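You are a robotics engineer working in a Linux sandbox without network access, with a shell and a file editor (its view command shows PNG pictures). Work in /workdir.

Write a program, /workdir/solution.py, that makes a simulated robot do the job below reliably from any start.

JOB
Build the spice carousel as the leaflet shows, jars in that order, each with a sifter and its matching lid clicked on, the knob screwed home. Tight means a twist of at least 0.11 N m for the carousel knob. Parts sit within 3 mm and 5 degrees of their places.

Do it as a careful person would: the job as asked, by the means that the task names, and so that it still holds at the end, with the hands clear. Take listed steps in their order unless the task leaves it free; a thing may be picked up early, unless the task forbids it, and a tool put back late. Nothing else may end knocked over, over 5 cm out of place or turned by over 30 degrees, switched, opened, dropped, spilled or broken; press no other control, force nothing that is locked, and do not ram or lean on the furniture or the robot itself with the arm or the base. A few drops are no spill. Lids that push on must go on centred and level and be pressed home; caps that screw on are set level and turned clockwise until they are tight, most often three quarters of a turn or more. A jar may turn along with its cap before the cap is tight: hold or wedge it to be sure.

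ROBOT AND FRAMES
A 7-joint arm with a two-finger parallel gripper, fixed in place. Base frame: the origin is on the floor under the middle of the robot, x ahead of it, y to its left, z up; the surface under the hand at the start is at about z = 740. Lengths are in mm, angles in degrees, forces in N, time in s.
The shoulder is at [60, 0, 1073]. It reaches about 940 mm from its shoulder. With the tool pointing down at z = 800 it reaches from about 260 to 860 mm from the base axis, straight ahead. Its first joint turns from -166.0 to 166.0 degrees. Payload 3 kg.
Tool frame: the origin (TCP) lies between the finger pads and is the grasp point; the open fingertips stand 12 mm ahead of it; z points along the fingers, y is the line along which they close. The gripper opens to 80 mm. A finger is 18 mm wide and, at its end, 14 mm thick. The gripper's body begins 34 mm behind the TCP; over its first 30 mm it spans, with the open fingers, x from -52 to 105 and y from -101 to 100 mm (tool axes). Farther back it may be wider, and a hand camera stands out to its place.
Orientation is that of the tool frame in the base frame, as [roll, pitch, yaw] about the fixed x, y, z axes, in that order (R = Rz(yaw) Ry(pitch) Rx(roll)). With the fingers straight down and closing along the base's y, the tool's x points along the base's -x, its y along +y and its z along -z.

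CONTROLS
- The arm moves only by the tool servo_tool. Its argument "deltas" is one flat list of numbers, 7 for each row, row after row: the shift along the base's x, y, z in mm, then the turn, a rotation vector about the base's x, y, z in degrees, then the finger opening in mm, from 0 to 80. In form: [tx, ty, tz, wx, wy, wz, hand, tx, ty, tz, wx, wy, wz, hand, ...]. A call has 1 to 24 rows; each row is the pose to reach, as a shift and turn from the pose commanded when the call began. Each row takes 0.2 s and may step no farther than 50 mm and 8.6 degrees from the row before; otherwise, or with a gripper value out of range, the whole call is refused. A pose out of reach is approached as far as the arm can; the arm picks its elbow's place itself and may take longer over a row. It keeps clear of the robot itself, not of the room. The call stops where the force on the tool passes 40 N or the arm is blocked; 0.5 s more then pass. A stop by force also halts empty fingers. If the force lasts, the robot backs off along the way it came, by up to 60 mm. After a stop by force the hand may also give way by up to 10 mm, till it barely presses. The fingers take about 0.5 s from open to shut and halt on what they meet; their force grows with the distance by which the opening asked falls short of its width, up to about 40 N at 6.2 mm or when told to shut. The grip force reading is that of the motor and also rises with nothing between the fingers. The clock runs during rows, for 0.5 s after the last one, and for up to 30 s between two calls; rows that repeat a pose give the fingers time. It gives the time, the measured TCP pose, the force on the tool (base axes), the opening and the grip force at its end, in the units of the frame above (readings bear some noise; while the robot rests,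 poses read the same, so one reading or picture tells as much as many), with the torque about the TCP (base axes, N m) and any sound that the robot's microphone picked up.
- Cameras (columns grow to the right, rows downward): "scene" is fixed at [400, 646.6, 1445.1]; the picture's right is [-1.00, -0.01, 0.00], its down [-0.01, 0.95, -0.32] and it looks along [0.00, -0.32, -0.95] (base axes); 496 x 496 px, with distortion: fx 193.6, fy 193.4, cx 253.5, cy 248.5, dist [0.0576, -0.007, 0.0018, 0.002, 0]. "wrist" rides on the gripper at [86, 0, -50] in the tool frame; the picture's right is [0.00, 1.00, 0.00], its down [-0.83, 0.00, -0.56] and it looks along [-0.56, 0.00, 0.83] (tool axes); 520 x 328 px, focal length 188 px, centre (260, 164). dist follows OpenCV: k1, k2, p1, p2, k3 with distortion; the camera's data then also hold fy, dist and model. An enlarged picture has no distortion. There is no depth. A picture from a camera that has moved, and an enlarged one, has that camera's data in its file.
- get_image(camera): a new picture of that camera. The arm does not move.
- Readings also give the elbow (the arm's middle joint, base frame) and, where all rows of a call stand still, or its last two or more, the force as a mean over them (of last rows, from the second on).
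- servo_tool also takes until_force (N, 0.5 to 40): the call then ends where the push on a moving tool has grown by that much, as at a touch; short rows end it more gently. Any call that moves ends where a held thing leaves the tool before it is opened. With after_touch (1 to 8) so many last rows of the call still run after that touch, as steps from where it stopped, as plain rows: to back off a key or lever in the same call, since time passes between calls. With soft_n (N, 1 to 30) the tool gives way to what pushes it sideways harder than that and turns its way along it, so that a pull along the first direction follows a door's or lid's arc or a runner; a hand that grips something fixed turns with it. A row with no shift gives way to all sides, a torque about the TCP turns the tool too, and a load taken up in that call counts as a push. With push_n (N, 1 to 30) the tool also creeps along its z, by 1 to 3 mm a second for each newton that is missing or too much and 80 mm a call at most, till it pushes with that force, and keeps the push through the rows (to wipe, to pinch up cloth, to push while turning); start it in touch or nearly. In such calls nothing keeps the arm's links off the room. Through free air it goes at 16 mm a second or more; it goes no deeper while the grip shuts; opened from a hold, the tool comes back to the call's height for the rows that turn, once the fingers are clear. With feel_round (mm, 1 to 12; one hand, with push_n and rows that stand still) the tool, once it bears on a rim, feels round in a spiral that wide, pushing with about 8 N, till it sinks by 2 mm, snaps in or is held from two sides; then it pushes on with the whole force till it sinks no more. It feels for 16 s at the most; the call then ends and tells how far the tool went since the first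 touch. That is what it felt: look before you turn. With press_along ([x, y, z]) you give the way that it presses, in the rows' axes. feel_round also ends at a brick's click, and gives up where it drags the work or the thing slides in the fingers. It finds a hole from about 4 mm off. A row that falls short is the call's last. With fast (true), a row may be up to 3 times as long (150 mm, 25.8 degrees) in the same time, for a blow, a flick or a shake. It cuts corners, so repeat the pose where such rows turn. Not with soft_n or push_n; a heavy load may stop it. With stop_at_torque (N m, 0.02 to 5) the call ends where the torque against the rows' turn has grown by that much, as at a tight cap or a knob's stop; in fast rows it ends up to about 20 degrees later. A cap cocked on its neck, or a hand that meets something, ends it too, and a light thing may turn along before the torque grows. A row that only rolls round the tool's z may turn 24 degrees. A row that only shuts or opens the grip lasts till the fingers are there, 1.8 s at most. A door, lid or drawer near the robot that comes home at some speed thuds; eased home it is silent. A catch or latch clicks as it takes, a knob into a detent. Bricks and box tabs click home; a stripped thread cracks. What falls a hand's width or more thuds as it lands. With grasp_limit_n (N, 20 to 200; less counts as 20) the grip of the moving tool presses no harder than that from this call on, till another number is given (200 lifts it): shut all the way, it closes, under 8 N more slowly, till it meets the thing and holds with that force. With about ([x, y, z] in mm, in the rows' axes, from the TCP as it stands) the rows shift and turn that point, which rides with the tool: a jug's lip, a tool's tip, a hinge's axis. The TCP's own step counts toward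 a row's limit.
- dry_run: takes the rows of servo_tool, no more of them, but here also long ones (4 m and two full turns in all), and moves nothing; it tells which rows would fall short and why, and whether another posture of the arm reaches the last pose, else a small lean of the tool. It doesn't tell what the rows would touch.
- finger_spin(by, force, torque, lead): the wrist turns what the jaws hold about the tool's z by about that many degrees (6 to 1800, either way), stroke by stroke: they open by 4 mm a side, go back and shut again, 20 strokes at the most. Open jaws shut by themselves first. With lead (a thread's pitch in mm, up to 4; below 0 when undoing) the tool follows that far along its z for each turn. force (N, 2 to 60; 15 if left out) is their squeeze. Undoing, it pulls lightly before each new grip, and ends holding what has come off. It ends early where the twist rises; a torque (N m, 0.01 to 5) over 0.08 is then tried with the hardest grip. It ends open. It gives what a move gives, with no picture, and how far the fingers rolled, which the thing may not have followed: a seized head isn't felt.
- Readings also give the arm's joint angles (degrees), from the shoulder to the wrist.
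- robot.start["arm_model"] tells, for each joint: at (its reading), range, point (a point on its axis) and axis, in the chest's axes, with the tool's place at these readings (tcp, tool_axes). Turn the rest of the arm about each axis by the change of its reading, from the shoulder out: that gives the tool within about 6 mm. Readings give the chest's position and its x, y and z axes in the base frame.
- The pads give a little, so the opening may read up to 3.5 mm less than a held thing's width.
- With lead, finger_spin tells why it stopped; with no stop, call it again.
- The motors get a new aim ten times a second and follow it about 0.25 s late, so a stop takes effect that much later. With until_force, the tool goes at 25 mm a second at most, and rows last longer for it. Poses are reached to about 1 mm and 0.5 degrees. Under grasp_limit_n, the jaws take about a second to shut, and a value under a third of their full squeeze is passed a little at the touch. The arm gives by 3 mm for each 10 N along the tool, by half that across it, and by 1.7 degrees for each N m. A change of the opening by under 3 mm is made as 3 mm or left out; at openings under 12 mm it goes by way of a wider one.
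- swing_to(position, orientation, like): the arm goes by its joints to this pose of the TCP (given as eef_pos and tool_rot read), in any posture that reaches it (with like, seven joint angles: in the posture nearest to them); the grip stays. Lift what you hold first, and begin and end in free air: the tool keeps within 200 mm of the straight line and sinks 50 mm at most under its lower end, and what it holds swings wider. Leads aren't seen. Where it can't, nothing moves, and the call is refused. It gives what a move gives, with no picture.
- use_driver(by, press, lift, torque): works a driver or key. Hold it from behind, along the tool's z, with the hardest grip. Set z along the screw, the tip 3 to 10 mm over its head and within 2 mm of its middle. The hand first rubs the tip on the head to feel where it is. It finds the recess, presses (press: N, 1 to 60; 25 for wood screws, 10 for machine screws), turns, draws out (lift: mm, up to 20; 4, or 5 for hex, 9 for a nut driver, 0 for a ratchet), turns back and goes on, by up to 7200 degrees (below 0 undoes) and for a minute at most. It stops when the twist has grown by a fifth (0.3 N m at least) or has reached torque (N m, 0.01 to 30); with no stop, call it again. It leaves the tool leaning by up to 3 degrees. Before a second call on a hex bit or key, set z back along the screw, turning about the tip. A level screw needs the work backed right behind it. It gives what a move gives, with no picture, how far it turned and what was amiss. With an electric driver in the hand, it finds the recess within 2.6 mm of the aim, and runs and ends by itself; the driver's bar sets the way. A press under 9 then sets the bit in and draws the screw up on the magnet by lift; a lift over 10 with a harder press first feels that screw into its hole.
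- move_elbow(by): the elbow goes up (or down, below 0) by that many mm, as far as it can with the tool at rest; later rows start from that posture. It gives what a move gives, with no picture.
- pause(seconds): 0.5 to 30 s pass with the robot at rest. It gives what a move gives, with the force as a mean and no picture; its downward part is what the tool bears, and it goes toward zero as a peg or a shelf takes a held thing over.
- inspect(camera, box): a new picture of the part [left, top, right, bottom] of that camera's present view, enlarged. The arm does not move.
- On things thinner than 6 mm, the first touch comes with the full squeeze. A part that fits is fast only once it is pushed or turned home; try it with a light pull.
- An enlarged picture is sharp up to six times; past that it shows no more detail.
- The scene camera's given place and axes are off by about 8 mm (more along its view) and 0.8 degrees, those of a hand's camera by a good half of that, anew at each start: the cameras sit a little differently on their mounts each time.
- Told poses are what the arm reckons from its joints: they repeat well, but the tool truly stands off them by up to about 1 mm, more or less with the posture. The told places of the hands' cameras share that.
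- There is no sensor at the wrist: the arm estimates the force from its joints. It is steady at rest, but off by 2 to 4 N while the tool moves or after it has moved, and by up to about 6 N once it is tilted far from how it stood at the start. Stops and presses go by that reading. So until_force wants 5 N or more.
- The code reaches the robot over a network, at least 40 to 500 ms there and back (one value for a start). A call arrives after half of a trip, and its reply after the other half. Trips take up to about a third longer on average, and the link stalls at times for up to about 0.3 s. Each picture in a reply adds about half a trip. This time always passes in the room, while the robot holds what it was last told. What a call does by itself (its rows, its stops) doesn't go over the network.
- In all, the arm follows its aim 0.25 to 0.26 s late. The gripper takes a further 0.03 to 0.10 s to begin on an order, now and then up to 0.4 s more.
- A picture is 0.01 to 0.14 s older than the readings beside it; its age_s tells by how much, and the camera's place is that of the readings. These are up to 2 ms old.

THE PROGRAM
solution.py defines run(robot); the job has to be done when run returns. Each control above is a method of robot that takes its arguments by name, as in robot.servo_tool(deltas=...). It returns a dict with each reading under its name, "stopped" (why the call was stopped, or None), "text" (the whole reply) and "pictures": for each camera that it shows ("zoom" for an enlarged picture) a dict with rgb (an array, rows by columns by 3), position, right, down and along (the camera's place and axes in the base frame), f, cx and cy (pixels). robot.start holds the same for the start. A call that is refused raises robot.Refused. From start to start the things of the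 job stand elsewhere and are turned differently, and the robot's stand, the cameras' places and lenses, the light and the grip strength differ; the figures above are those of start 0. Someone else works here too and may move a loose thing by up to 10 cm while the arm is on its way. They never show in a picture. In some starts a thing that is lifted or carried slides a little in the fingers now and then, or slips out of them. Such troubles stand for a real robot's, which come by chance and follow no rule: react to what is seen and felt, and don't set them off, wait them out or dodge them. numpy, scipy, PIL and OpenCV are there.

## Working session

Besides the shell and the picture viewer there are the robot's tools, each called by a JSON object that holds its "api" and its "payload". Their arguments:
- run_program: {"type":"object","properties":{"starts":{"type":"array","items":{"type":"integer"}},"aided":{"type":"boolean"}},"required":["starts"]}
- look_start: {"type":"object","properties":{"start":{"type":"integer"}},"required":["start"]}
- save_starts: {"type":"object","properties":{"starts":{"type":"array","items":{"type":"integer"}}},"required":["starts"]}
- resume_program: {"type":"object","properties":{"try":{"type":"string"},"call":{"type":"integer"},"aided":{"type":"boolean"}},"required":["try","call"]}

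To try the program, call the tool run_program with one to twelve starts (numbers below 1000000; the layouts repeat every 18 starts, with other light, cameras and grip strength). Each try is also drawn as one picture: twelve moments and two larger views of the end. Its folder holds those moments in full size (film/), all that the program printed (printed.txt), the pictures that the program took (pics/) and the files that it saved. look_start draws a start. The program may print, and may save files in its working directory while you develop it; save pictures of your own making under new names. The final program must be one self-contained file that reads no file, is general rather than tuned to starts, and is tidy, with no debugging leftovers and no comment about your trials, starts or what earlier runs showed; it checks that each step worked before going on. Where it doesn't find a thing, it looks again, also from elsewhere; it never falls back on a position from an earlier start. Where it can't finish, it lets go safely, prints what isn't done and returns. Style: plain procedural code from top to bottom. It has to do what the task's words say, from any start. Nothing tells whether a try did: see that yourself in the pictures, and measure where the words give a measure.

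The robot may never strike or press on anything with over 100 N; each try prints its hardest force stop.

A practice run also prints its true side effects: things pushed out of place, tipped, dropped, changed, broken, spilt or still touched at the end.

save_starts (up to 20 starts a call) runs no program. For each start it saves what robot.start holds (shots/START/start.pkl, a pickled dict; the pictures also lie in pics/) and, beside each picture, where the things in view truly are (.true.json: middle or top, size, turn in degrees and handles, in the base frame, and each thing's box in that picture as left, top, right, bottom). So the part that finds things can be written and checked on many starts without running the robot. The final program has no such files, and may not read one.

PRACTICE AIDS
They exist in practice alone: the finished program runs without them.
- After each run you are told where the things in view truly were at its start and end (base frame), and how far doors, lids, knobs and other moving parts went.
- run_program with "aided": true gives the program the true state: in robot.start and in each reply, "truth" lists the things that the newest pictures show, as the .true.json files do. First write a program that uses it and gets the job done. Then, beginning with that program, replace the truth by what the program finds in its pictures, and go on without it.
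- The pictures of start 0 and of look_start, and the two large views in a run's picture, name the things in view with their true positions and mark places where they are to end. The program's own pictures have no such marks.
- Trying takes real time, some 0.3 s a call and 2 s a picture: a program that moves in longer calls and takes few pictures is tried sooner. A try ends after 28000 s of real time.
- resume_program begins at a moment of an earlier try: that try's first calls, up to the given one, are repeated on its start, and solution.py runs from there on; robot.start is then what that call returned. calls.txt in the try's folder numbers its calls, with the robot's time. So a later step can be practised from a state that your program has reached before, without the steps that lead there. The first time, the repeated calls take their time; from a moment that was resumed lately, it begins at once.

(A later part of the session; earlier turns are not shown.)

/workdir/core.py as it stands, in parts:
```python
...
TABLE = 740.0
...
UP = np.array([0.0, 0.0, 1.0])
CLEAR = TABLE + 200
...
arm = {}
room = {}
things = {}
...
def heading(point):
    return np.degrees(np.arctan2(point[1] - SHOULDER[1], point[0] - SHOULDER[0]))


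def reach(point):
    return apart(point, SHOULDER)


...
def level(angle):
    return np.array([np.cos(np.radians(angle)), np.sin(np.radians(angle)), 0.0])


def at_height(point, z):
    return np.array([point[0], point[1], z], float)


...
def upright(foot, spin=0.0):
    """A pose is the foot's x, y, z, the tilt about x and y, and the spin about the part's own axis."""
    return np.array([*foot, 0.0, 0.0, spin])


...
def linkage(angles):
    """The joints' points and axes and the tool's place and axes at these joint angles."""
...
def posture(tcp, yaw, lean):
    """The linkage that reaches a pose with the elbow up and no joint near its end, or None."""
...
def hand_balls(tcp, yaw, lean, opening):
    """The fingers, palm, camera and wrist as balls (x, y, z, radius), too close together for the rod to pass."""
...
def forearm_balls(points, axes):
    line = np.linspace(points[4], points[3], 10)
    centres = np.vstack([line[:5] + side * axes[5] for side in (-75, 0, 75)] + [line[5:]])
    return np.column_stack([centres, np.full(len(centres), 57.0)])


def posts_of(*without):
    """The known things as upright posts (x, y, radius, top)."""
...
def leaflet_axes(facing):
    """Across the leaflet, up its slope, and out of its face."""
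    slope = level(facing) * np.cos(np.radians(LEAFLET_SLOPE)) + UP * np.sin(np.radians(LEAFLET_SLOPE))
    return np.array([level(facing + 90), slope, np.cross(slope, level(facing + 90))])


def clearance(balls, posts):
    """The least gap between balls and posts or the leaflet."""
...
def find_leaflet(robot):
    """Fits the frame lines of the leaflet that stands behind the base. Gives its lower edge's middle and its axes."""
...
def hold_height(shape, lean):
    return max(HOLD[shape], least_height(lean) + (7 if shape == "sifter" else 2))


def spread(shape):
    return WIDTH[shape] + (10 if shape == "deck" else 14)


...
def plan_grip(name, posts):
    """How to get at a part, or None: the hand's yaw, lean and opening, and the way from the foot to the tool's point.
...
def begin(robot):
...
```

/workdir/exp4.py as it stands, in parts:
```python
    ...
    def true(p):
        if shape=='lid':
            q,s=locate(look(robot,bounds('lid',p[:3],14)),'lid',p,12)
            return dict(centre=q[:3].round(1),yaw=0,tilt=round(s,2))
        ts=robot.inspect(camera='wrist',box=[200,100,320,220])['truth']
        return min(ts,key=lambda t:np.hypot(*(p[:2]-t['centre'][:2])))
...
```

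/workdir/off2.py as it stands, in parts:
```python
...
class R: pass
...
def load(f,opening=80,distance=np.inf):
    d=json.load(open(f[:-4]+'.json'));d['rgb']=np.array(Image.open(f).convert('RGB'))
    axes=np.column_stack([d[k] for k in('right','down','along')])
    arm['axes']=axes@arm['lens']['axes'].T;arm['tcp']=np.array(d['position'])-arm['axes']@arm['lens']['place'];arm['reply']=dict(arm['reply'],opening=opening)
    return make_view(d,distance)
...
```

```bash
cd /workdir && sed -n 900,1307p core.py
```

```text
    views = [overlook(robot, angle) for angle in room["headings"]]
    find(robot, ["deck"], views)
    calibrate(robot)
    find(robot, ["base"], views)
    base = things["base"][:3]
    for angle in aim + np.arange(-135, 136, 15):
        if abs(angle - heading(base)) < 78 < abs(angle - aim) and abs(angle) < 140:
            room["headings"].append(angle)
            views.append(overlook(robot, angle))
    room["table tone"] = tone(min(views, key=lambda view: apart(view["place"], base)), base + 125 * circle(24))
    find_carousel(robot)
    room["leaflet"] = find_leaflet(robot)
    find(robot, [name for name in STEPS if name not in things], views)
    room["table"] = cv2.convexHull(np.float32([pose[:2] for pose in things.values()]))


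# ---------------------------------------------------------------- picking up and setting down

def hold_height(shape, lean):
    return max(HOLD[shape], least_height(lean) + (7 if shape == "sifter" else 2))


def spread(shape):
    return WIDTH[shape] + (10 if shape == "deck" else 14)


def holding(shape):
    return abs(arm["reply"]["opening"] - (WIDTH[shape] - 1.7)) < 3.5


def foot_offset():
    """From the tool's point to the foot of the part in the hand."""
    return arm["axes"] @ arm["load"]["foot"]


def plan_grip(name, posts):
    """How to get at a part, or None: the hand's yaw, lean and opening, and the way from the foot to the tool's point.

    Where room or reach are short the hand leans otherwise, stops a little short of the part, or
    stands aside of a low one, which the closing jaws then slide to their middle.
    """
    shape, foot, options = shape_of(name), things[name][:3], []
    if tilt_of(things[name]):
        return plan_righting(shape, things[name], posts)
    leans = [LEAN[shape]] + [lean for lean in (25, 32, 38, 44, 50, 12, -12, -25) if lean != LEAN[shape]]
    sides = [(0, aside) for aside in (-13, 13) if HEIGHT[shape] < 40 and WIDTH[shape] < 46]
    for short, aside in [(0, 0), (5, 0)] + sides:
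        for lean in leans + [0] * (shape not in ("jar", "knob")):
            opening = 80.0 if aside else spread(shape)
            offset = UP * hold_height(shape, lean) - short * level(heading(foot))
            gap, yaw = choose_yaw(foot + offset, lean, opening, posts, aside)
            if gap > 0:
                offset += aside * level(yaw + 90)
                options.append((gap, dict(yaw=yaw, lean=lean, opening=opening, offset=offset, turn=0, tilt=0)))
            if gap > 6:
                return options[-1][1]
    return best_of(options)[1] if options else None


def plan_righting(shape, pose, posts):
    """A grip on a fallen part, with the turn that the hand is to give it and the tilt that then remains.

    A part on its side is turned upright, and one that is upside down onto its side. If the arm
    can't do that from where the part lies, it only takes it elsewhere, if need be from askew: the
    closing jaws then turn it into line.
    """
    tilt, direction, options = tilt_of(pose), direction_of(pose), []
    inverted, most = tilt > 150, min(35, 0.75 * np.degrees(np.arctan2(HEIGHT[shape], WIDTH[shape])))
    grips = [(lean, np.sign(lean), 90 if inverted else tilt, 0) for lean in (55, -35, 45, -25, 35, -15)]
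    grips += [(lean, sign, 0, askew) for askew in (0, most, -most) for lean in (25, -25, 45, 10, 55) for sign in (1, -1)]
    for lean, sign, turn, askew in grips:
        needed, opening = least_height(lean - sign * turn) + 1, 80.0 if askew else spread(shape)
        if turn and needed > (RADIUS[shape] if inverted else HEIGHT[shape] + 2):
            continue
        tcp = on_axis(pose, max(HOLD[shape], needed) if turn and not inverted else HEIGHT[shape] / 2)
        tcp[2] = max(tcp[2], TABLE + least_height(lean) + 3)
        gap, yaw = choose_yaw(tcp, lean, opening, posts, only=None if inverted else direction + 90 - 90 * sign + askew)
        if gap > 0:
            plan = dict(yaw=yaw, lean=lean, opening=opening, offset=tcp - pose[:3],
                        turn=sign * turn, tilt=sign * (tilt - turn))
            options.append((min(gap, 8) + 5 * (turn > 0) - 3 * bool(askew), plan))
        if gap > 8:
            break
    return best_of(options)[1] if options else None


def is_handy(shape, pose, posts):
    """Can a part be taken from there as its next step needs: to be righted, or to be mounted?"""
    if tilt_of(pose):
        plan = plan_righting(shape, pose, posts)
        return bool(plan and plan["turn"])
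    return choose_yaw(pose[:3] + UP * hold_height(shape, LEAN[shape]), LEAN[shape], spread(shape), posts)[0] > 9


def make_room(robot, name):
    """Moves the loose part away that bars the way to this one."""
    loose = [other for other in STEPS if other != name and other not in room["mounted"]]
    for other in sorted(loose, key=lambda other: apart(things[other], things[name]))[:3]:
        if plan_grip(name, posts_of(name, other)) and plan_grip(other, posts_of(other)):
            pick(robot, other)
            return set_down(robot, away_from=things[name])
    raise Trouble(f"the hand can't get at the {name}")


def pick(robot, name):
    """Finds a part, also where it has been moved, grips it and lifts it."""
    shape = shape_of(name)
    for _ in range(6):
        known, plan = things[name], plan_grip(name, posts_of(name))
        if not plan:
            make_room(robot, name)
            continue
        yaw, lean, opening, offset = (plan[key] for key in ("yaw", "lean", "opening", "offset"))
        arm["grip"] = 80.0
        travel(robot, known[:3] + offset + UP * (150 if shape == "deck" else 85), yaw, lean)
        score, seen = locate(look(robot, shape, known, 22), shape, known, 20)
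        if score < FAIR_MATCH:
            find_again(robot, name)
            continue
        things[name] = seen
        if apart(seen, known) > 5 or tilt_of(seen - known) > 5:
            continue

        arm["grip"], grasp = opening, seen[:3] + offset
        follow(robot, (at_height(grasp, max(grasp[2] + 12, hoops(shape, seen)[:, 2].max() + 24)), yaw, lean))
        score, close = locate(look(robot, shape, seen, 8), shape, seen, 6)
        if score > FAIR_MATCH and apart(close, seen) < 3:
            grasp = close[:3] + offset
            shift(robot, grasp - arm["tcp"], step=2 if tilt_of(close) else 4, until_force=9)
            if arm["tcp"][2] < grasp[2] + 2:
                set_grip(robot, 0)
                foot = (close[:3] - arm["tcp"]) @ arm["axes"] * (1, 0, 1)
                if holding(shape):
                    shift(robot, UP * 20, step=10)
                if holding(shape):
                    arm["load"] = dict(name=name, foot=foot, spin=close[5] - yaw,
                                       lean=lean - plan["turn"], tilt=plan["tilt"])
                    return
                set_grip(robot, opening)
        rise(robot)
    raise Trouble(f"no grip on the {name}")


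def let_go(robot, shape):
    set_grip(robot, WIDTH[shape] + 9)
    if arm["reply"]["opening"] < WIDTH[shape] + 4:
        raise Trouble("the fingers don't open")
    arm["load"] = None
    rise(robot)


def set_down(robot, away_from=SHOULDER):
    """Sets the held part on a free and handy place of the table."""
    name, foot, spin, lean, tilt = (arm["load"][key] for key in ("name", "foot", "spin", "lean", "tilt"))
    shape, posts, origin = shape_of(name), posts_of(name), at_height(things[name], TABLE)
    hold = resting(shape, origin, tilt, 0)[2] - TABLE - attitude(0, lean)[2] @ foot
    spots = [polar(heading(origin) + turn, radius, TABLE) for turn in range(-60, 61, 3) for radius in range(480, 741, 20)]
    spots = [origin] + [spot for spot in spots if cv2.pointPolygonTest(room["table"], (spot[0], spot[1]), False) > 0]
    gaps = [clearance(np.array([[*spot, RADIUS[shape] + HEIGHT[shape] / 2 * bool(tilt)]]), posts) for spot in spots]
    ranked = sorted(zip(gaps, spots), key=lambda pair: 0.05 * apart(pair[1], origin) - min(pair[0], 55))
    for spot in [spot for gap, spot in ranked if gap > 3 and apart(spot, away_from) > 260][:80]:
        for only in [None] + [heading(spot) + turn for turn in (0, 60, -60, 120, 180) if tilt]:
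            gap, yaw = choose_yaw(spot + UP * hold, lean, spread(shape), posts, only=only)
            if gap > 7 and is_handy(shape, resting(shape, spot, tilt, yaw), posts):
                travel(robot, spot + UP * (hold + 30), yaw, lean)
                touch_down(robot, TABLE + hold - 1)
                things[name] = upright(at_height(arm["tcp"] + foot_offset(), TABLE), spin + yaw)
                return let_go(robot, shape)
    raise Trouble(f"no room to set the {name} down")


def fetch(robot, name):
    """Takes a part with the lean that mounting it needs; one that is hard to get at or has fallen is first set down anew."""
    for _ in range(6):
        pick(robot, name)
        fallen = tilt_of(things[name]) > 0
        if arm["load"]["lean"] == LEAN[shape_of(name)] and not fallen:
            return
        set_down(robot)
        if fallen:
            find_again(robot, name)
    raise Trouble(f"no fitting grip on the {name}")


def free_hand(robot):
    """After a mishap: sets down what the hand still holds, and goes up."""
    shift(robot, np.zeros(3))
    if arm["load"]:
        name = arm["load"]["name"]
        if holding(shape_of(name)):
            return set_down(robot)
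        things[name] = upright(at_height(arm["tcp"], TABLE))
    arm["load"], arm["grip"] = None, min(arm["reply"]["opening"], 80.0)
    rise(robot)


# ---------------------------------------------------------------- mounting

def seat_of(name):
    """The pose of a part in the carousel."""
    shape, spin = shape_of(name), things["deck"][5]
    foot = at_height(things["base"], TABLE + SEAT[shape])
    if shape in ONTO:
        foot += POCKET_CIRCLE * level(spin + 72 * SPICES.index(name.split()[0]))
    return upright(foot, spin)


def move_carousel(centre, spin):
    """Takes note of where the carousel is and how its deck is turned, with all that is on it."""
    things["base"] = upright(at_height(centre, TABLE))
    if "deck" in room["mounted"]:
        things["deck"][5] = spin
    for name in room["mounted"]:
        things[name] = seat_of(name)


def find_carousel(robot):
    top = "deck" if "deck" in room["mounted"] else "base"
    for turn in (0, -10, 10):
        score, pose = locate(overlook(robot, heading(things[top]) + turn), top, things[top], 115)
        if score > FAIR_MATCH:
            return move_carousel(pose, pose[5])
    raise Trouble("not found: carousel")


def fit_load(view, shape):
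    """The held part's score and pose in a view. Of poses that fit alike, the level one nearest the expected wins."""
    ahead, side, foot = level(arm["yaw"]), level(arm["yaw"] + 90), foot_offset()
    fits = []
    for tilt, play in [(0, 0)] + [(tilt, 3) for tilt in range(-12, 13, 3)]:
        guess = np.r_[arm["tcp"] + Rotation.from_rotvec(tilt * side, degrees=True).apply(foot),
                      tilt * side[:2], arm["load"]["spin"] + arm["yaw"]]
        for span in (2, 9):
            pose = scan(view, shape, guess, span, 0.4, np.array([ahead, UP]))[1]
            score, pose = refine(view, shape, pose, [5, 5, 3, play, play, 3 * (shape == "deck")], (5, 3, 2, 1.5))
            fits.append((score - 0.02 * play - 0.006 * np.linalg.norm(pose[:3] - guess[:3]), score, pose))
    return best_of(fits)[1:]


def measure_load(robot, shape):
    """Sees how the part sits in the fingers, and turns the hand until the part is level."""
    for _ in range(3):
        if not holding(shape):
            raise Trouble("it slipped out")
        score, pose = fit_load(look(robot, shape, upright(arm["tcp"] + foot_offset()), 11), shape)
        tilt = pose[3:5] @ level(arm["yaw"] + 90)[:2]
        if score < FAIR_MATCH:
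            break
        sunk = arm["tcp"][2] + foot_offset()[2] - pose[2]
        arm["load"]["foot"] = (pose[:3] - arm["tcp"]) @ arm["axes"]
        if sunk < 7 and abs(tilt) < (4 if shape in ("sifter", "knob") else 2):
            return
        if sunk >= 7 or shape == "knob":
            break
        arm["load"]["lean"] = arm["lean"] - tilt
        follow(robot, (arm["tcp"], arm["yaw"], arm["load"]["lean"]))
    raise Trouble("it sits badly in the fingers")


def line_up(robot, name):
    """Brings the held part's foot just above what it goes onto, measuring both in pictures from one place."""
    shape, seat = shape_of(name), seat_of(name)
    target = ONTO.get(shape, "rod")
    goal = upright(at_height(seat, TABLE + SEAT[target]))
    hold, lean = -foot_offset()[2], arm["load"]["lean"]
    posts = np.array([post for post in posts_of(name) if apart(post, seat) > 8 or post[2] > 30])
    lowest = at_height(seat, max(seat[2] + hold, LOWEST_ON_ROD))
    beyond = 18 if shape in ONTO else RADIUS[shape] + (-10 if shape == "knob" else 25)
    gap, yaw = choose_yaw(lowest, lean, WIDTH[shape] + 9, posts, beyond=beyond, enough=12)
    if gap < 0:
        raise Trouble("the hand can't get at its place")
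    travel(robot, at_height(seat, CLEAR + 6 + hold) + level(yaw) * beyond, yaw, lean)
    measure_load(robot, shape)

    view = look(robot, target, goal, 10)
    fits = [locate(view, target, goal, span) for span in (2, 7)]
    score, found = max(fits, key=lambda fit: fit[0] - 0.02 * apart(fit[1], goal))
    if score < FAIR_MATCH:
        raise Trouble(f"the {target} isn't where it was")
    if target == "rod":
        move_carousel(found, things["deck"][5])
    else:
        turn = np.cross(goal[:3] - things["base"][:3], found[:3] - goal[:3])[2] / POCKET_CIRCLE ** 2
        move_carousel(things["base"], things["deck"][5] + np.degrees(turn))
    over = found[:3] + UP * (HEIGHT[target] + 5) - foot_offset()
    shift(robot, at_height(over, arm["tcp"][2]) - arm["tcp"], rest=0)
    shift(robot, over + UP * 3 - arm["tcp"], step=25)
    shift(robot, over - arm["tcp"])


def lower(robot, shape):
    """Lowers the part onto its seat, or as far down the rod as the hand can go. Feels round where it catches."""
    rest = TABLE + SEAT[shape] + THREAD_LENGTH * (shape == "knob")
    floor = max(rest - foot_offset()[2] - 1.5, LOWEST_ON_ROD)
    entered = max(floor, arm["tcp"][2] - 20)
    for _ in range(3):
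        if not holding(shape):
            raise Trouble("it slipped out")
        if arm["tcp"][2] < entered + 4.5 or touch_down(robot, entered) < 4.5:
            break
        shift(robot, np.zeros(3), rest=3, push_n=8, feel_round=3, press_along=[0, 0, -1])
    else:
        raise Trouble("it doesn't go on")
    stops = 0
    while stops < 2 and arm["tcp"][2] > floor + (3 if floor > LOWEST_ON_ROD else 8):
        stops += touch_down(robot, max(floor, arm["tcp"][2] - 45), force=9) > 3


def click_lid(robot):
    """Presses the held lid, harder each time, until it snaps on."""
    for force in (20, 28, 35):
        if not arm["snapped"]:
            touch_down(robot, arm["tcp"][2] - 25, step=1.5, force=force)
    if not arm["snapped"]:
        raise Trouble("it doesn't click on")


def screw_knob(robot):
    """Turns the knob down its thread until it is tight."""
    for _ in range(5):
        reply = take(robot.finger_spin(by=720, force=15, torque=KNOB_TORQUE, lead=THREAD_PITCH))
        if "torque" in (reply["stopped"] or ""):
            return
    raise Trouble("it doesn't get tight")


def put_on(robot, name):
    shape = shape_of(name)
    fetch(robot, name)
    arm["snapped"] = False
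    line_up(robot, name)
    lower(robot, shape)
    if shape == "lid":
        click_lid(robot)
    if shape == "knob":
        screw_knob(robot)
    things[name] = upright(at_height(seat_of(name), TABLE + SEAT[shape]), arm["load"]["spin"] + arm["yaw"])
    let_go(robot, shape)


def in_place(robot, name):
    """Looks whether the part sits in its place, if need be once more after finding the carousel anew."""
    shape = shape_of(name)
    arm["grip"] = 80.0
    shift(robot, UP * max(0, seat_of(name)[2] + HOLD[shape] + 70 - arm["tcp"][2]), rest=2)
    for again in (False, True):
        if again:
            find_carousel(robot)
        seat = seat_of(name)
        score, pose = locate(look(robot, shape, seat, 14), shape, seat, 9)
        if score > FAIR_MATCH and apart(pose, seat) < 8:
            things[name] = pose
            return True
    return False


def mount(robot, name):
    for _ in range(5):
        try:
            put_on(robot, name)
            finished = True
        except Trouble as trouble:
            print(f"{name}: {trouble}")
            free_hand(robot)
            find_carousel(robot)
            finished = shape_of(name) not in ("lid", "knob")
        if apart(things[name], seat_of(name)) > 15 or not in_place(robot, name):
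            find_again(robot, name)
        elif finished:
            return room["mounted"].append(name)
    raise Trouble(f"the {name} can't be mounted")


def begin(robot):
    things.clear()
    room.update(leaflet=None, mounted=[])
    arm.update(grip=80.0, load=None, snapped=False)
    take(robot.start)
    view = make_view(robot.start["pictures"]["wrist"])
    arm["lens"] = dict(f=view["f"], centre=view["centre"], size=view["size"],
                       place=(view["place"] - arm["tcp"]) @ arm["axes"], axes=arm["axes"].T @ view["axes"])
    arm["camera error"] = np.zeros(7)
    arm["model"] = {key: np.array(value) for key, value in robot.start["arm_model"].items()}


def give_up(robot):
    """Leaves the hand empty and clear. A part that can't be carried off is lowered where it is."""
    try:
        free_hand(robot)
    except (Trouble, robot.Refused):
        if arm["load"]:
            touch_down(robot, TABLE - foot_offset()[2], step=10)
            set_grip(robot, spread(shape_of(arm["load"]["name"])))
        rise(robot)


def run(robot):
    begin(robot)
    try:
        survey(robot)
        for name in STEPS:
            mount(robot, name)
        shift(robot, UP * 80)
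        print("The carousel is built.")
    except (Trouble, robot.Refused) as trouble:
        left = [name for name in STEPS if name not in room["mounted"]]
        print(f"Stopped: {trouble}. Not done: {', '.join(left)}.")
        give_up(robot)
```

```bash
cd /workdir && cat devlog.py; echo ------; cat mkresume.py; echo ------; cat ed.py; echo -----; cat off2.py; echo ----; ls; ls shots | tr '\n' ' '
```

```text
# ---- development logging (not part of the final program)
import traceback, time as _time
_log = open('log.txt', 'w')
def L(*a):
    print(f"{arm.get('reply',{}).get('time',0):6.1f} c{_calls[0]:<4d}", *a, file=_log, flush=True)
_calls = [0]; _pics = [0]
def _r(x, n=1): return np.round(np.asarray(x, float), n).tolist()
_take = take
def take(reply):
    _take(reply)
    extra = [l[:110] for l in reply['text'].split('\n') if l.startswith(('stopped', 'heard', 'felt', 'fingers rolled', 'the '))]
    if extra: L('   !', _r(arm['tcp']), 'F', reply['wrist_force'], 'open', reply['opening'], extra)
    return reply
class _Robot:
    def __init__(s, r): s._r = r
    def __getattr__(s, k):
        v = getattr(s._r, k)
        if k in ('start', 'Refused'): return v
        def f(**kw):
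            _calls[0] += 1
            out = v(**kw)
            if k == 'move_elbow': L('   elbow', arm['reply']['joint angles'], '->', out['joint angles'], _r(np.array(out['eef_pos']) - arm['tcp']))
            return out
        return f
def _wrap(name, before=None, after=None):
    g = globals()[name]
    def f(*a, **k):
        if before: before(*a, **k)
        out = g(*a, **k)
        if after: after(out, *a, **k)
        return out
    globals()[name] = f
_quiet = [False]
_wrap('sightings', lambda *a: _quiet.__setitem__(0, True), lambda o, v, n: _quiet.__setitem__(0, False))
_wrap('find', None, lambda o, r, n, v: L('found', {m: _r(things[m][:2], 0) for m in n}))
_wrap('suspects', None, lambda o, v, n: L('suspects', n, '%.0f' % heading(v['place']), [_r(s[:2], 0) for s in o]))
_wrap('examine', lambda *a: _quiet.__setitem__(0, True), lambda o, r, n, s: (_quiet.__setitem__(0, False), L('   examine', n, 'score %.2f' % o[0], _r(o[1][:5], 0), 'tilt %.0f' % tilt_of(o[1]))))
_wrap('locate', None, lambda o, v, sh, p, span: _quiet[0] or L('   see', sh, span, 'score %.2f' % o[0], 'd', _r((o[1] - p)[[0, 1, 5]], 2), _r((o[1] - p)[3:5]) if tilt_of(p) else ''))
_wrap('fit_load', None, lambda o, v, sh: L('   held', sh, 'score %.2f' % o[0], 'd', _r((o[1][:3] - arm['tcp'] - foot_offset()) @ attitude(arm['yaw'], 0) * (-1, 1, -1), 2), 'tilt', _r(np.r_[o[1][3:5], 0] @ attitude(arm['yaw'], 0))[:2]))
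_wrap('calibrate', None, lambda o, r: L('calib', _r(arm['camera error'], 2)))
_wrap('find_leaflet', None, lambda o, r: L('leaflet', _r(o[0], 0), _r(o[1][1], 2)))
_wrap('plan_grip', None, lambda o, n, p: L('pick', n, _r(things[n][:3], 0), 'r%.0f' % reach(things[n]), o and ('turn %.0f lean %.0f' % (o['yaw'] - heading(things[n]), o['lean']), _r(o['offset']), round(o['turn']), round(o['tilt']))))
_wrap('touch_down', None, lambda o, r, z, *a, **k: L('   down left %.1f' % o, 'foot %.1f' % (arm['tcp'][2] + foot_offset()[2] - TABLE), 'F', arm['reply']['wrist_force'], 'open', arm['reply']['opening']))
_wrap('line_up', None, lambda o, r, n: L('   over turn %.0f lean %.1f' % (arm['yaw'] - heading(arm['tcp']), arm['lean']), 'F', arm['reply']['wrist_force'], 'open', arm['reply']['opening']))
_wrap('set_down', lambda *a, **k: L('set_down', arm['load']['name']))
_wrap('free_hand', lambda r: L('TROUBLE', traceback.format_exc().strip().split('\n')[-1], [l.split()[-1] for l in traceback.format_exc().split('\n') if l.startswith('  File') and not l.endswith(' f')], _r(arm['tcp']), arm['reply']['opening']))
_wrap('in_place', None, lambda o, r, n: L('PLACED' if o else 'NOT PLACED', n))
import pickle as _pickle, copy as _copy
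_states = {}
def _save(r, n):
    a = dict(arm, reply={k: v for k, v in arm['reply'].items() if k != 'pictures'})
    _states[_calls[0]] = _copy.deepcopy((n, a, room, things))
    _pickle.dump(_states, open('states.pkl', 'wb'))
    L('STATE', n)
_wrap('put_on', _save)
_follow = follow
def follow(robot, *goals):
    try:
        _follow(robot, *goals)
    except Trouble:
        L('   SHORT', [(_r(p), round(y - heading(p)), round(l)) for p, y, l in goals], 'at', _r(arm['tcp']), round(arm['yaw'] - heading(arm['tcp'])), round(arm['lean']), arm['reply']['joint angles'])
        raise
_run = run
def run(robot):
    _run(_Robot(robot))
    L('END', len(room['mounted']), {n: _r(things[n][:2]) for n in ('base',) if n in things})
_wrap('untwist', lambda r: L('UNTWIST', arm['reply']['joint angles'], _r(arm['tcp'])), lambda o, r: L('UNTWISTED', arm['reply']['joint angles'], _r(arm['tcp'])))
------
"""mkresume.py TRY CALL [extra.py]: builds solution.py that restores the state saved at CALL."""
import sys,pickle,base64
t,c=sys.argv[1],int(sys.argv[2])
S=pickle.load(open(f'/workdir/runs/{t}/states.pkl','rb'))
assert c in S, {k:v[0] for k,v in S.items()}
b=base64.b64encode(pickle.dumps(S[c])).decode()
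out=open('/workdir/core.py').read()+open('/workdir/devlog.py').read()+f'''
import base64 as _b64
def begin(robot):
    n, a, r, t = _pickle.loads(_b64.b64decode("{b}"))
    arm.update(a); room.update(r); things.update(t); _calls[0] = {c}
def survey(robot): pass
_mount = mount
def mount(robot, name):
    if name not in room['mounted'] and len(room['mounted']) < _UNTIL: _mount(robot, name)
_UNTIL = 99
'''
if len(sys.argv)>3: out+=open(sys.argv[3]).read()
open('/workdir/solution.py','w').write(out)
print('resume',t,c,S[c][0])
------
class Ed:
    def __init__(s,f='core.py'): s.f=f; s.t=open(f).read()
    def rep(s,a,b,n=1):
        assert s.t.count(a)==n,(a,s.t.count(a)); s.t=s.t.replace(a,b)
    def func(s,name,new):
        a=s.t.index('def '+name+'('); b=s.t.find('\n\n\n',a)
        s.t=s.t[:a]+new.strip('\n')+(s.t[b:] if b>0 else '\n')
    def before(s,name,new):
        a=s.t.index('def '+name+'('); s.t=s.t[:a]+new.strip('\n')+'\n\n\n'+s.t[a:]
    def drop(s,name):
        a=s.t.index('def '+name+'('); b=s.t.find('\n\n\n',a); s.t=s.t[:a]+s.t[b+3:]
    def save(s): open(s.f,'w').write(s.t)
-----
import pickle,json,glob,re,time,sys
from PIL import Image
exec(open('/workdir/core.py').read())
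class R: pass
def init(k=1):
    r=R();r.start=pickle.load(open(f'/workdir/shots/{k%18}/start.pkl','rb'));begin(r)
def load(f,opening=80,distance=np.inf):
    d=json.load(open(f[:-4]+'.json'));d['rgb']=np.array(Image.open(f).convert('RGB'))
    axes=np.column_stack([d[k] for k in('right','down','along')])
    arm['axes']=axes@arm['lens']['axes'].T;arm['tcp']=np.array(d['position'])-arm['axes']@arm['lens']['place'];arm['reply']=dict(arm['reply'],opening=opening)
    return make_view(d,distance)
def truth(k):
    T={}
    for f in glob.glob(f'/workdir/shots/{k%18}/pics/*.true.json'):
        d=json.load(open(f));d=d if isinstance(d,list) else d.get('things',d)
        for t in d: T[tuple(t['centre'])]=t['name']
    return T
----
__pycache__
bench.pkl
c1.py
c2.py
c3.py
cal1.npy
core.py
core_v1.py
core_v2.py
core_v3.py
core_v4.py
core_v5.py
d1.py
d10.py
d2.py
d3.py
d4.py
d5.py
d6.py
d7.py
d8.py
d9.py
dev.py
devlog.py
e1.py
e10.py
e11.py
e12.py
e13.py
e14.py
e15.py
e2.py
e3.py
e4.py
e5.py
e6.py
e7.py
e8.py
e9.py
ed.py
exp1.py
exp2.py
exp3.py
exp4.py
exp5.py
f1.py
f2.py
find.py
g.py
g2.py
h1.py
h2.py
h3.py
h4.py
h5.py
h6.py
k1.py
k10.py
k2.py
k3.py
k4.py
k5.py
k6.py
k7.py
k8.py
k9.py
leaf.json
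lib.py
lids.json
m1.py
m10.py
m11.py
m12.py
m13.py
m14.py
m2.py
m3.py
m4.py
m5.py
m6.py
m7.py
m8.py
m9.py
main.py
meas.py
meas2.py
meas3.py
mk2.sh
mkexp.py
mkresume.py
model.py
mont.py
o1.txt
o2.txt
off.py
off2.py
onear0.pkl
onear1.pkl
ozoom0.pkl
ozoom1.pkl
pics
pix.py
runs
s1.py
s2.py
shots
solution.py
st.py
start0
t1.py
t2.py
t89.py
t90.py
truth.py
v
work.py
x1.py
x2.py
x2a.py
x3.py
x4.py
x4a.py
x5.py
0 1 10 11 12 13 14 15 16 17 2 3 4 5 6 7 8 9 
```

```bash
cd /workdir && ls -d runs/*start13 runs/*start31 runs/*start67 runs/*start85 runs/*start103 2>/dev/null; for d in runs/*start67 runs/*start85 runs/*start103; do echo $d; grep -n "leaflet\|calib\|pick .*sifter\|set_down" $d/log.txt | cut -c1-170; done; ls runs/059_start121; ls runs/059_start121/pics | grep wrist; python - <<'E'
import json,glob
for f in glob.glob('shots/13/pics/*.true.json'):
    d=json.load(open(f)); d=d if isinstance(d,list) else d.get('things',d)
    for t in d:
        if 'leaf' in t['name']: print(t)
E
```

```text
runs/039_start31
runs/050_start67
runs/051_start67
runs/052_start85
runs/057_start103
runs/050_start67
11:  60.6 c38   calib [3.37, 2.28, 6.5, 0.12, 0.06, 0.47, -0.51]
13:  69.7 c42   leaflet [874.0, 79.0, 740.0] [0.5, -0.0, 0.87]
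92: 339.4 c182  pick sage sifter [613.0, -251.0, 740.0] r608 ('turn -30 lean 25', [0.0, 0.0, 21.7], 0, 0)
102: 366.2 c201  pick paprika sifter [673.0, -48.0, 740.0] r615 ('turn -75 lean 25', [0.0, 0.0, 21.7], 0, 0)
112: 392.4 c220  pick turmeric sifter [794.0, -139.0, 740.0] r747 ('turn -90 lean 25', [0.0, 0.0, 21.7], 0, 0)
122: 423.6 c240  pick garlic sifter [482.0, -229.0, 740.0] r480 ('turn 90 lean 25', [0.0, 0.0, 21.7], 0, 0)
132: 451.2 c259  pick pepper sifter [905.0, -215.0, 740.0] r872 ('turn 188 lean 44', [-4.8, 1.2, 21.9], 0, 0)
136: 470.4 c268  set_down pepper sifter
139: 494.0 c276  pick pepper sifter [773.0, -98.0, 740.0] r720 ('turn -90 lean 25', [0.0, 0.0, 21.7], 0, 0)
runs/051_start67
11:  58.0 c38   calib [2.86, 1.98, 7.02, 0.08, 0.13, 0.48, -0.68]
13:  66.6 c42   leaflet [874.0, 78.0, 740.0] [0.5, -0.0, 0.87]
18:  96.2 c50   set_down sage jar
25: 148.3 c78   set_down paprika jar
32: 198.5 c107  set_down turmeric jar
39: 247.4 c136  set_down garlic jar
47: 295.5 c165  set_down pepper jar
runs/052_start85
12:  57.9 c38   calib [-6.75, -0.71, -7.48, -0.16, -0.41, 0.23, -0.6]
15:  67.1 c43   leaflet [868.0, 78.0, 740.0] [0.5, -0.0, 0.87]
95: 315.5 c184  pick sage sifter [673.0, -47.0, 740.0] r615 ('turn -75 lean 25', [0.0, 0.0, 21.7], 0, 0)
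105: 338.1 c203  pick paprika sifter [613.0, -252.0, 740.0] r607 ('turn -53 lean 25', [0.0, 0.0, 21.7], 0, 0)
115: 362.8 c222  pick turmeric sifter [794.0, -139.0, 740.0] r747 ('turn -90 lean 25', [0.0, 0.0, 21.7], 0, 0)
125: 391.3 c242  pick garlic sifter [482.0, -229.0, 740.0] r480 ('turn 90 lean 25', [0.0, 0.0, 21.7], 0, 0)
135: 416.4 c261  pick pepper sifter [904.0, -215.0, 740.0] r871 ('turn 188 lean 50', [-4.8, 1.2, 21.6], 0, 0)
139: 432.9 c270  set_down pepper sifter
142: 454.7 c278  pick pepper sifter [774.0, -98.0, 740.0] r720 ('turn -90 lean 25', [0.0, 0.0, 21.7], 0, 0)
runs/057_start103
13:  63.2 c41   calib [-0.86, -3.23, 0.39, -0.52, -0.03, -0.27, -0.09]
15:  71.5 c45   leaflet [874.0, 81.0, 740.0] [0.5, -0.0, 0.87]
101: 319.3 c186  pick sage sifter [673.0, -48.0, 740.0] r615 ('turn -68 lean 25', [0.0, 0.0, 21.7], 0, 0)
112: 341.6 c205  pick paprika sifter [613.0, -252.0, 740.0] r608 ('turn -52 lean 25', [0.0, 0.0, 21.7], 0, 0)
123: 366.3 c224  pick turmeric sifter [482.0, -229.0, 740.0] r480 ('turn 15 lean 25', [0.0, 0.0, 21.7], 0, 0)
134: 391.8 c243  pick garlic sifter [794.0, -138.0, 740.0] r747 ('turn -90 lean 25', [0.0, 0.0, 21.7], 0, 0)
145: 419.8 c263  pick pepper sifter [904.0, -213.0, 740.0] r870 ('turn 195 lean 25', [-4.8, 1.2, 21.7], 0, 0)
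calls.txt
film
film.png
pics
printed.txt
solution.py
000_wrist.json
000_wrist.png
055_wrist.json
055_wrist.png
```

{"api": "save_starts", "payload": {"starts": [121,103,85,67]}}

```text
shots/121: start.pkl, pics/000_scene.true.json, pics/000_wrist.true.json
shots/103: start.pkl, pics/000_scene.true.json, pics/000_wrist.true.json
shots/85: start.pkl, pics/000_scene.true.json, pics/000_wrist.true.json
shots/67: start.pkl, pics/000_scene.true.json, pics/000_wrist.true.json
```

View /workdir/runs/059_start121/pics/055_wrist.png

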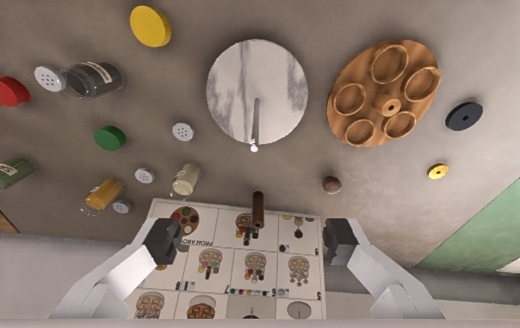

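```bash
cd /workdir; cat leaf.json | head -c 1500
```

```text
{"0": [746.6849588951112, 569.4486519671632, 740.0, 43.39722034634421], "1": [873.7577711216571, -21.407707469805963, 740.0, -2.070030653041098], "2": [873.5373434287555, -27.73068421231332, 740.0, 0.7661907398570693], "3": [868.5010880534978, 174.7512249350778, 740.0, -1.2543878141128388], "4": [478.76068236988203, 794.8757707347172, 740.0, 45.43267623502971], "5": [873.9868129008524, 20.529696137857613, 740.0, -0.14776441870745716], "6": [629.7234447634463, 670.8734578792578, 740.0, 44.702832636461764], "7": [860.3968190938942, -61.61925011208714, 740.0, -2.845998692650239], "8": [873.9854693401227, -75.50268672795804, 740.0, -1.2622664292860684], "9": [872.828487517674, 45.27526785929126, 740.0, -2.1564627263655387], "10": [861.120257183191, 82.50656659162256, 740.0, -1.4122052782218706], "12": [863.973955502153, 40.8274279648161, 740.0, -0.37759853945890853], "14": [874.040476503378, -13.787770456212257, 740.0, -2.0964136203810244], "15": [871.1310092860967, -68.7494419942303, 740.0, -0.9077538153147264], "17": [881.9094050905035, 0.9642737032184465, 740.0, -0.8395963379534712]}
```

```bash
cd /workdir && cat > p1.py <<'E'
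exec(open('/workdir/off2.py').read())
import time
for k in (121,103,85,67):
    r=R();r.start=pickle.load(open(f'shots/{k}/start.pkl','rb'));begin(r)
    print(k, r.start['chest position'], np.round(arm['model']['at'],1), np.round(arm['model']['tcp'],1), np.round(np.array(r.start['eef_pos'])-linkage(np.array(r.start['joint angles']))[2],1))
r=R();r.start=pickle.load(open(f'shots/121/start.pkl','rb'));begin(r)
things['base']=upright([594,81,TABLE])
v=load('runs/059_start121/pics/055_wrist.png')
class Rob:
    def get_image(s,camera): return dict(pictures=dict(wrist=None))
travel=lambda *a:None
_mv=make_view; make_view=lambda *a:v
room['leaflet']=find_leaflet(Rob()); print(room['leaflet'])
for foot in (room['leaflet'][0],[874,79,740],[868,78,740],[874,73,740]):
  for facing in (0,-1.5,1.5):
    room['leaflet']=np.array(foot,float),leaflet_axes(facing)
    things['pepper sifter']=upright([904.5,-214.5,TABLE])
    t=time.time();p=plan_grip('pepper sifter',posts_of('pepper sifter'))
    print(np.round(foot),facing,p and (round(p['yaw']-heading(things['pepper sifter'])),p['lean'],np.round(p['offset'],1)),round(time.time()-t,1))
E
OMP_NUM_THREADS=1 python p1.py
```

```text
121 [0.0, -0.0, 1073.0] [ 32.9  -6.4   0.  128.2  -0.   58.1  33. ] [483.9 274.1 -16.3] [-0.4  0.3 -0.3]
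103 [-0.1, -0.1, 1072.9] [ 4.350e+01 -4.800e+00  6.000e-01  1.294e+02  1.000e-01  5.550e+01
  4.400e+01] [423.9 352.5 -35. ] [0.4 0.2 0.7]
85 [-0.1, 0.0, 1073.0] [ 25.5  -1.2   1.4 132.9   0.   48.3  26.8] [511.1 228.5 -83.4] [0.6 0.1 0.7]
67 [-0.1, 0.1, 1072.7] [ 32.2 -18.6   1.7 140.9   0.6  57.8  33.5] [419.6 242.8 -16.6] [0.  0.7 0.6]
(array([869.02660045,  74.16845535, 740.        ]), array([[ 0.00654174,  0.9999786 ,  0.        ],
       [ 0.4999893 , -0.00327087,  0.8660254 ],
       [-0.86600687,  0.00566531,  0.5       ]]))
[869.  74. 740.] 0 (188, 50, array([-4.8,  1.2, 21.6])) 4.1
[869.  74. 740.] -1.5 None 4.0
[869.  74. 740.] 1.5 (188, 50, array([-4.8,  1.2, 21.6])) 1.5
[874  79 740] 0 (188, 50, array([-4.8,  1.2, 21.6])) 1.5
[874  79 740] -1.5 (188, 50, array([-4.8,  1.2, 21.6])) 4.2
[874  79 740] 1.5 (188, 50, array([ 0. ,  0. , 21.6])) 0.5
[868  78 740] 0 (188, 50, array([-4.8,  1.2, 21.6])) 4.2
[868  78 740] -1.5 None 4.0
[868  78 740] 1.5 (188, 50, array([-4.8,  1.2, 21.6])) 4.4
[874  73 740] 0 (188, 50, array([-4.8,  1.2, 21.6])) 1.4
[874  73 740] -1.5 (188, 50, array([-4.8,  1.2, 21.6])) 4.0
[874  73 740] 1.5 (188, 50, array([ 0. ,  0. , 21.6])) 0.5
```

```bash
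cd /workdir && cat > p2.py <<'E'
exec(open('/workdir/off2.py').read())
r=R();r.start=pickle.load(open(f'shots/121/start.pkl','rb'));begin(r)
room['leaflet']=np.array([869,74,740.]),leaflet_axes(-1.5)
foot=np.array([904.5,-214.5,TABLE]); posts=np.zeros((0,4)); h=heading(foot)
print('reach',reach(foot))
for short in (0,5,10):
  for lean in (12,25,32,38,44,50,56,-12,-25,-38):
    rows=[]
    for turn in np.arange(-105,203,7.5):
      for aside in (0,-13,13):
        yaw=h+turn; op=80 if aside else spread('sifter')
        tcp=foot+UP*hold_height('sifter',lean)-short*level(h)+aside*level(yaw+90)
        links=posture(tcp,yaw,lean)
        if not links: continue
        hi=bool(posture(at_height(tcp,CLEAR+70),yaw,lean))
        g=clearance(hand_balls(tcp,yaw,lean,op),posts); fg=clearance(forearm_balls(*links),posts)
        rows.append((min(g,fg/3),turn,aside,round(g,1),round(fg,1),hi))
    rows.sort(reverse=True)
    print(short,lean,'hold %.1f'%hold_height('sifter',lean),len(rows),[r[1:] for r in rows[:4]])
E
OMP_NUM_THREADS=1 python p2.py | sed 's/np.float64//g'
```

```text
reach 871.3153849209825
0 12 hold 20.6 0 []
0 25 hold 21.7 0 []
0 32 hold 21.9 17 [((195.0), -13, -6.2, 122.2, True), ((187.5), 13, -13.0, 119.0, True), ((187.5), 0, -14.0, 119.5, True), ((187.5), -13, -15.1, 119.5, True)]
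0 38 hold 22.0 19 [((187.5), 13, -10.0, 120.2, True), ((187.5), 0, -11.0, 120.2, True), ((187.5), -13, -12.1, 120.3, True), ((180.0), 13, -18.6, 119.5, True)]
0 44 hold 21.9 21 [((187.5), 13, -7.5, 118.9, True), ((187.5), 0, -8.5, 118.9, True), ((187.5), -13, -9.6, 119.3, True), ((180.0), 13, -16.8, 117.3, True)]
0 50 hold 21.6 21 [((187.5), 13, -5.5, 116.6, True), ((187.5), 0, -6.5, 116.4, True), ((187.5), -13, -8.5, 116.3, True), ((180.0), 13, -14.9, 113.1, True)]
0 56 hold 21.2 22 [((187.5), 0, -5.0, 112.6, True), ((187.5), -13, -8.8, 112.0, True), ((180.0), 13, -13.5, 106.5, True), ((180.0), 0, -16.0, 104.9, True)]
0 -12 hold 20.6 0 []
0 -25 hold 21.7 0 []
0 -38 hold 26.9 32 [((37.5), 0, 27.0, 130.6, True), ((30.0), -13, 18.7, 126.4, True), ((30.0), 0, 18.5, 128.6, True), ((22.5), -13, 10.4, 124.7, True)]
5 12 hold 20.6 0 []
5 25 hold 21.7 10 [((195.0), -13, -7.3, 121.8, True), ((187.5), 0, -13.9, 119.5, True), ((187.5), -13, -14.9, 119.5, True), ((180.0), 13, -17.6, 119.3, True)]
5 32 hold 21.9 19 [((187.5), 13, -8.8, 123.2, True), ((187.5), 0, -9.8, 123.3, True), ((187.5), -13, -10.8, 123.4, True), ((180.0), 13, -18.0, 123.0, True)]
5 38 hold 22.0 21 [((187.5), 13, -5.8, 124.1, True), ((187.5), 0, -6.8, 124.2, True), ((187.5), -13, -8.2, 124.3, True), ((180.0), 13, -15.1, 123.5, True)]
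5 44 hold 21.9 24 [((187.5), 13, -3.3, 123.4, True), ((187.5), 0, -4.3, 123.4, True), ((187.5), -13, -8.4, 123.4, True), ((180.0), 13, -12.6, 121.8, True)]
5 50 hold 21.6 24 [((187.5), 13, -1.3, 120.8, True), ((187.5), 0, -2.3, 120.6, True), ((187.5), -13, -7.7, 120.5, True), ((180.0), 13, -10.7, 117.3, True)]
5 56 hold 21.2 23 [((187.5), 0, -0.8, 116.8, True), ((187.5), -13, -6.6, 116.3, True), ((180.0), 13, -9.3, 110.7, True), ((180.0), 0, -11.8, 109.1, True)]
5 -12 hold 20.6 0 []
5 -25 hold 21.7 11 [((22.5), 13, 1.5, 123.9, True), ((15.0), 13, -7.3, 121.9, True), ((7.5), 0, -13.9, 119.6, True), ((7.5), 13, -14.9, 119.6, True)]
5 -38 hold 26.9 33 [((37.5), 0, 29.4, 133.5, True), ((30.0), 0, 22.6, 132.4, True), ((30.0), -13, 22.5, 129.3, True), ((22.5), -13, 14.6, 128.7, True)]
10 12 hold 20.6 0 []
10 25 hold 21.7 19 [((195.0), 13, 0.5, 123.3, True), ((195.0), 0, 0.4, 124.3, True), ((195.0), -13, -3.1, 125.9, True), ((187.5), 13, -8.6, 123.3, True)]
10 32 hold 21.9 21 [((187.5), 13, -4.6, 127.2, True), ((187.5), 0, -5.6, 127.3, True), ((187.5), -13, -9.0, 127.5, True), ((180.0), 13, -13.8, 127.1, True)]
10 38 hold 22.0 24 [((187.5), 13, -1.6, 128.1, True), ((187.5), 0, -2.6, 128.2, True), ((187.5), -13, -6.9, 128.4, True), ((180.0), 13, -10.8, 127.7, True)]
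10 44 hold 21.9 24 [((187.5), 13, 1.0, 127.4, True), ((187.5), 0, -0.1, 127.4, True), ((187.5), -13, -5.0, 127.5, True), ((180.0), 13, -8.4, 125.9, True)]
10 50 hold 21.6 24 [((187.5), 13, 3.0, 125.0, True), ((187.5), 0, 1.9, 124.8, True), ((187.5), -13, -3.5, 124.7, True), ((180.0), 13, -6.5, 121.5, True)]
10 56 hold 21.2 24 [((187.5), 0, 3.4, 121.1, True), ((187.5), -13, -2.3, 120.6, True), ((180.0), 13, -5.1, 115.2, True), ((180.0), 0, -7.5, 113.7, True)]
10 -12 hold 20.6 0 []
10 -25 hold 21.7 23 [((22.5), 0, 9.1, 125.2, True), ((37.5), 13, 3.9, 129.8, True), ((30.0), 13, 2.4, 128.8, True), ((22.5), 13, 2.0, 127.8, True)]
10 -38 hold 26.9 39 [((45.0), 0, 29.1, 138.6, True), ((37.5), 0, 28.3, 137.0, True), ((37.5), -13, 27.0, 134.2, True), ((30.0), 0, 26.1, 136.0, True)]
```

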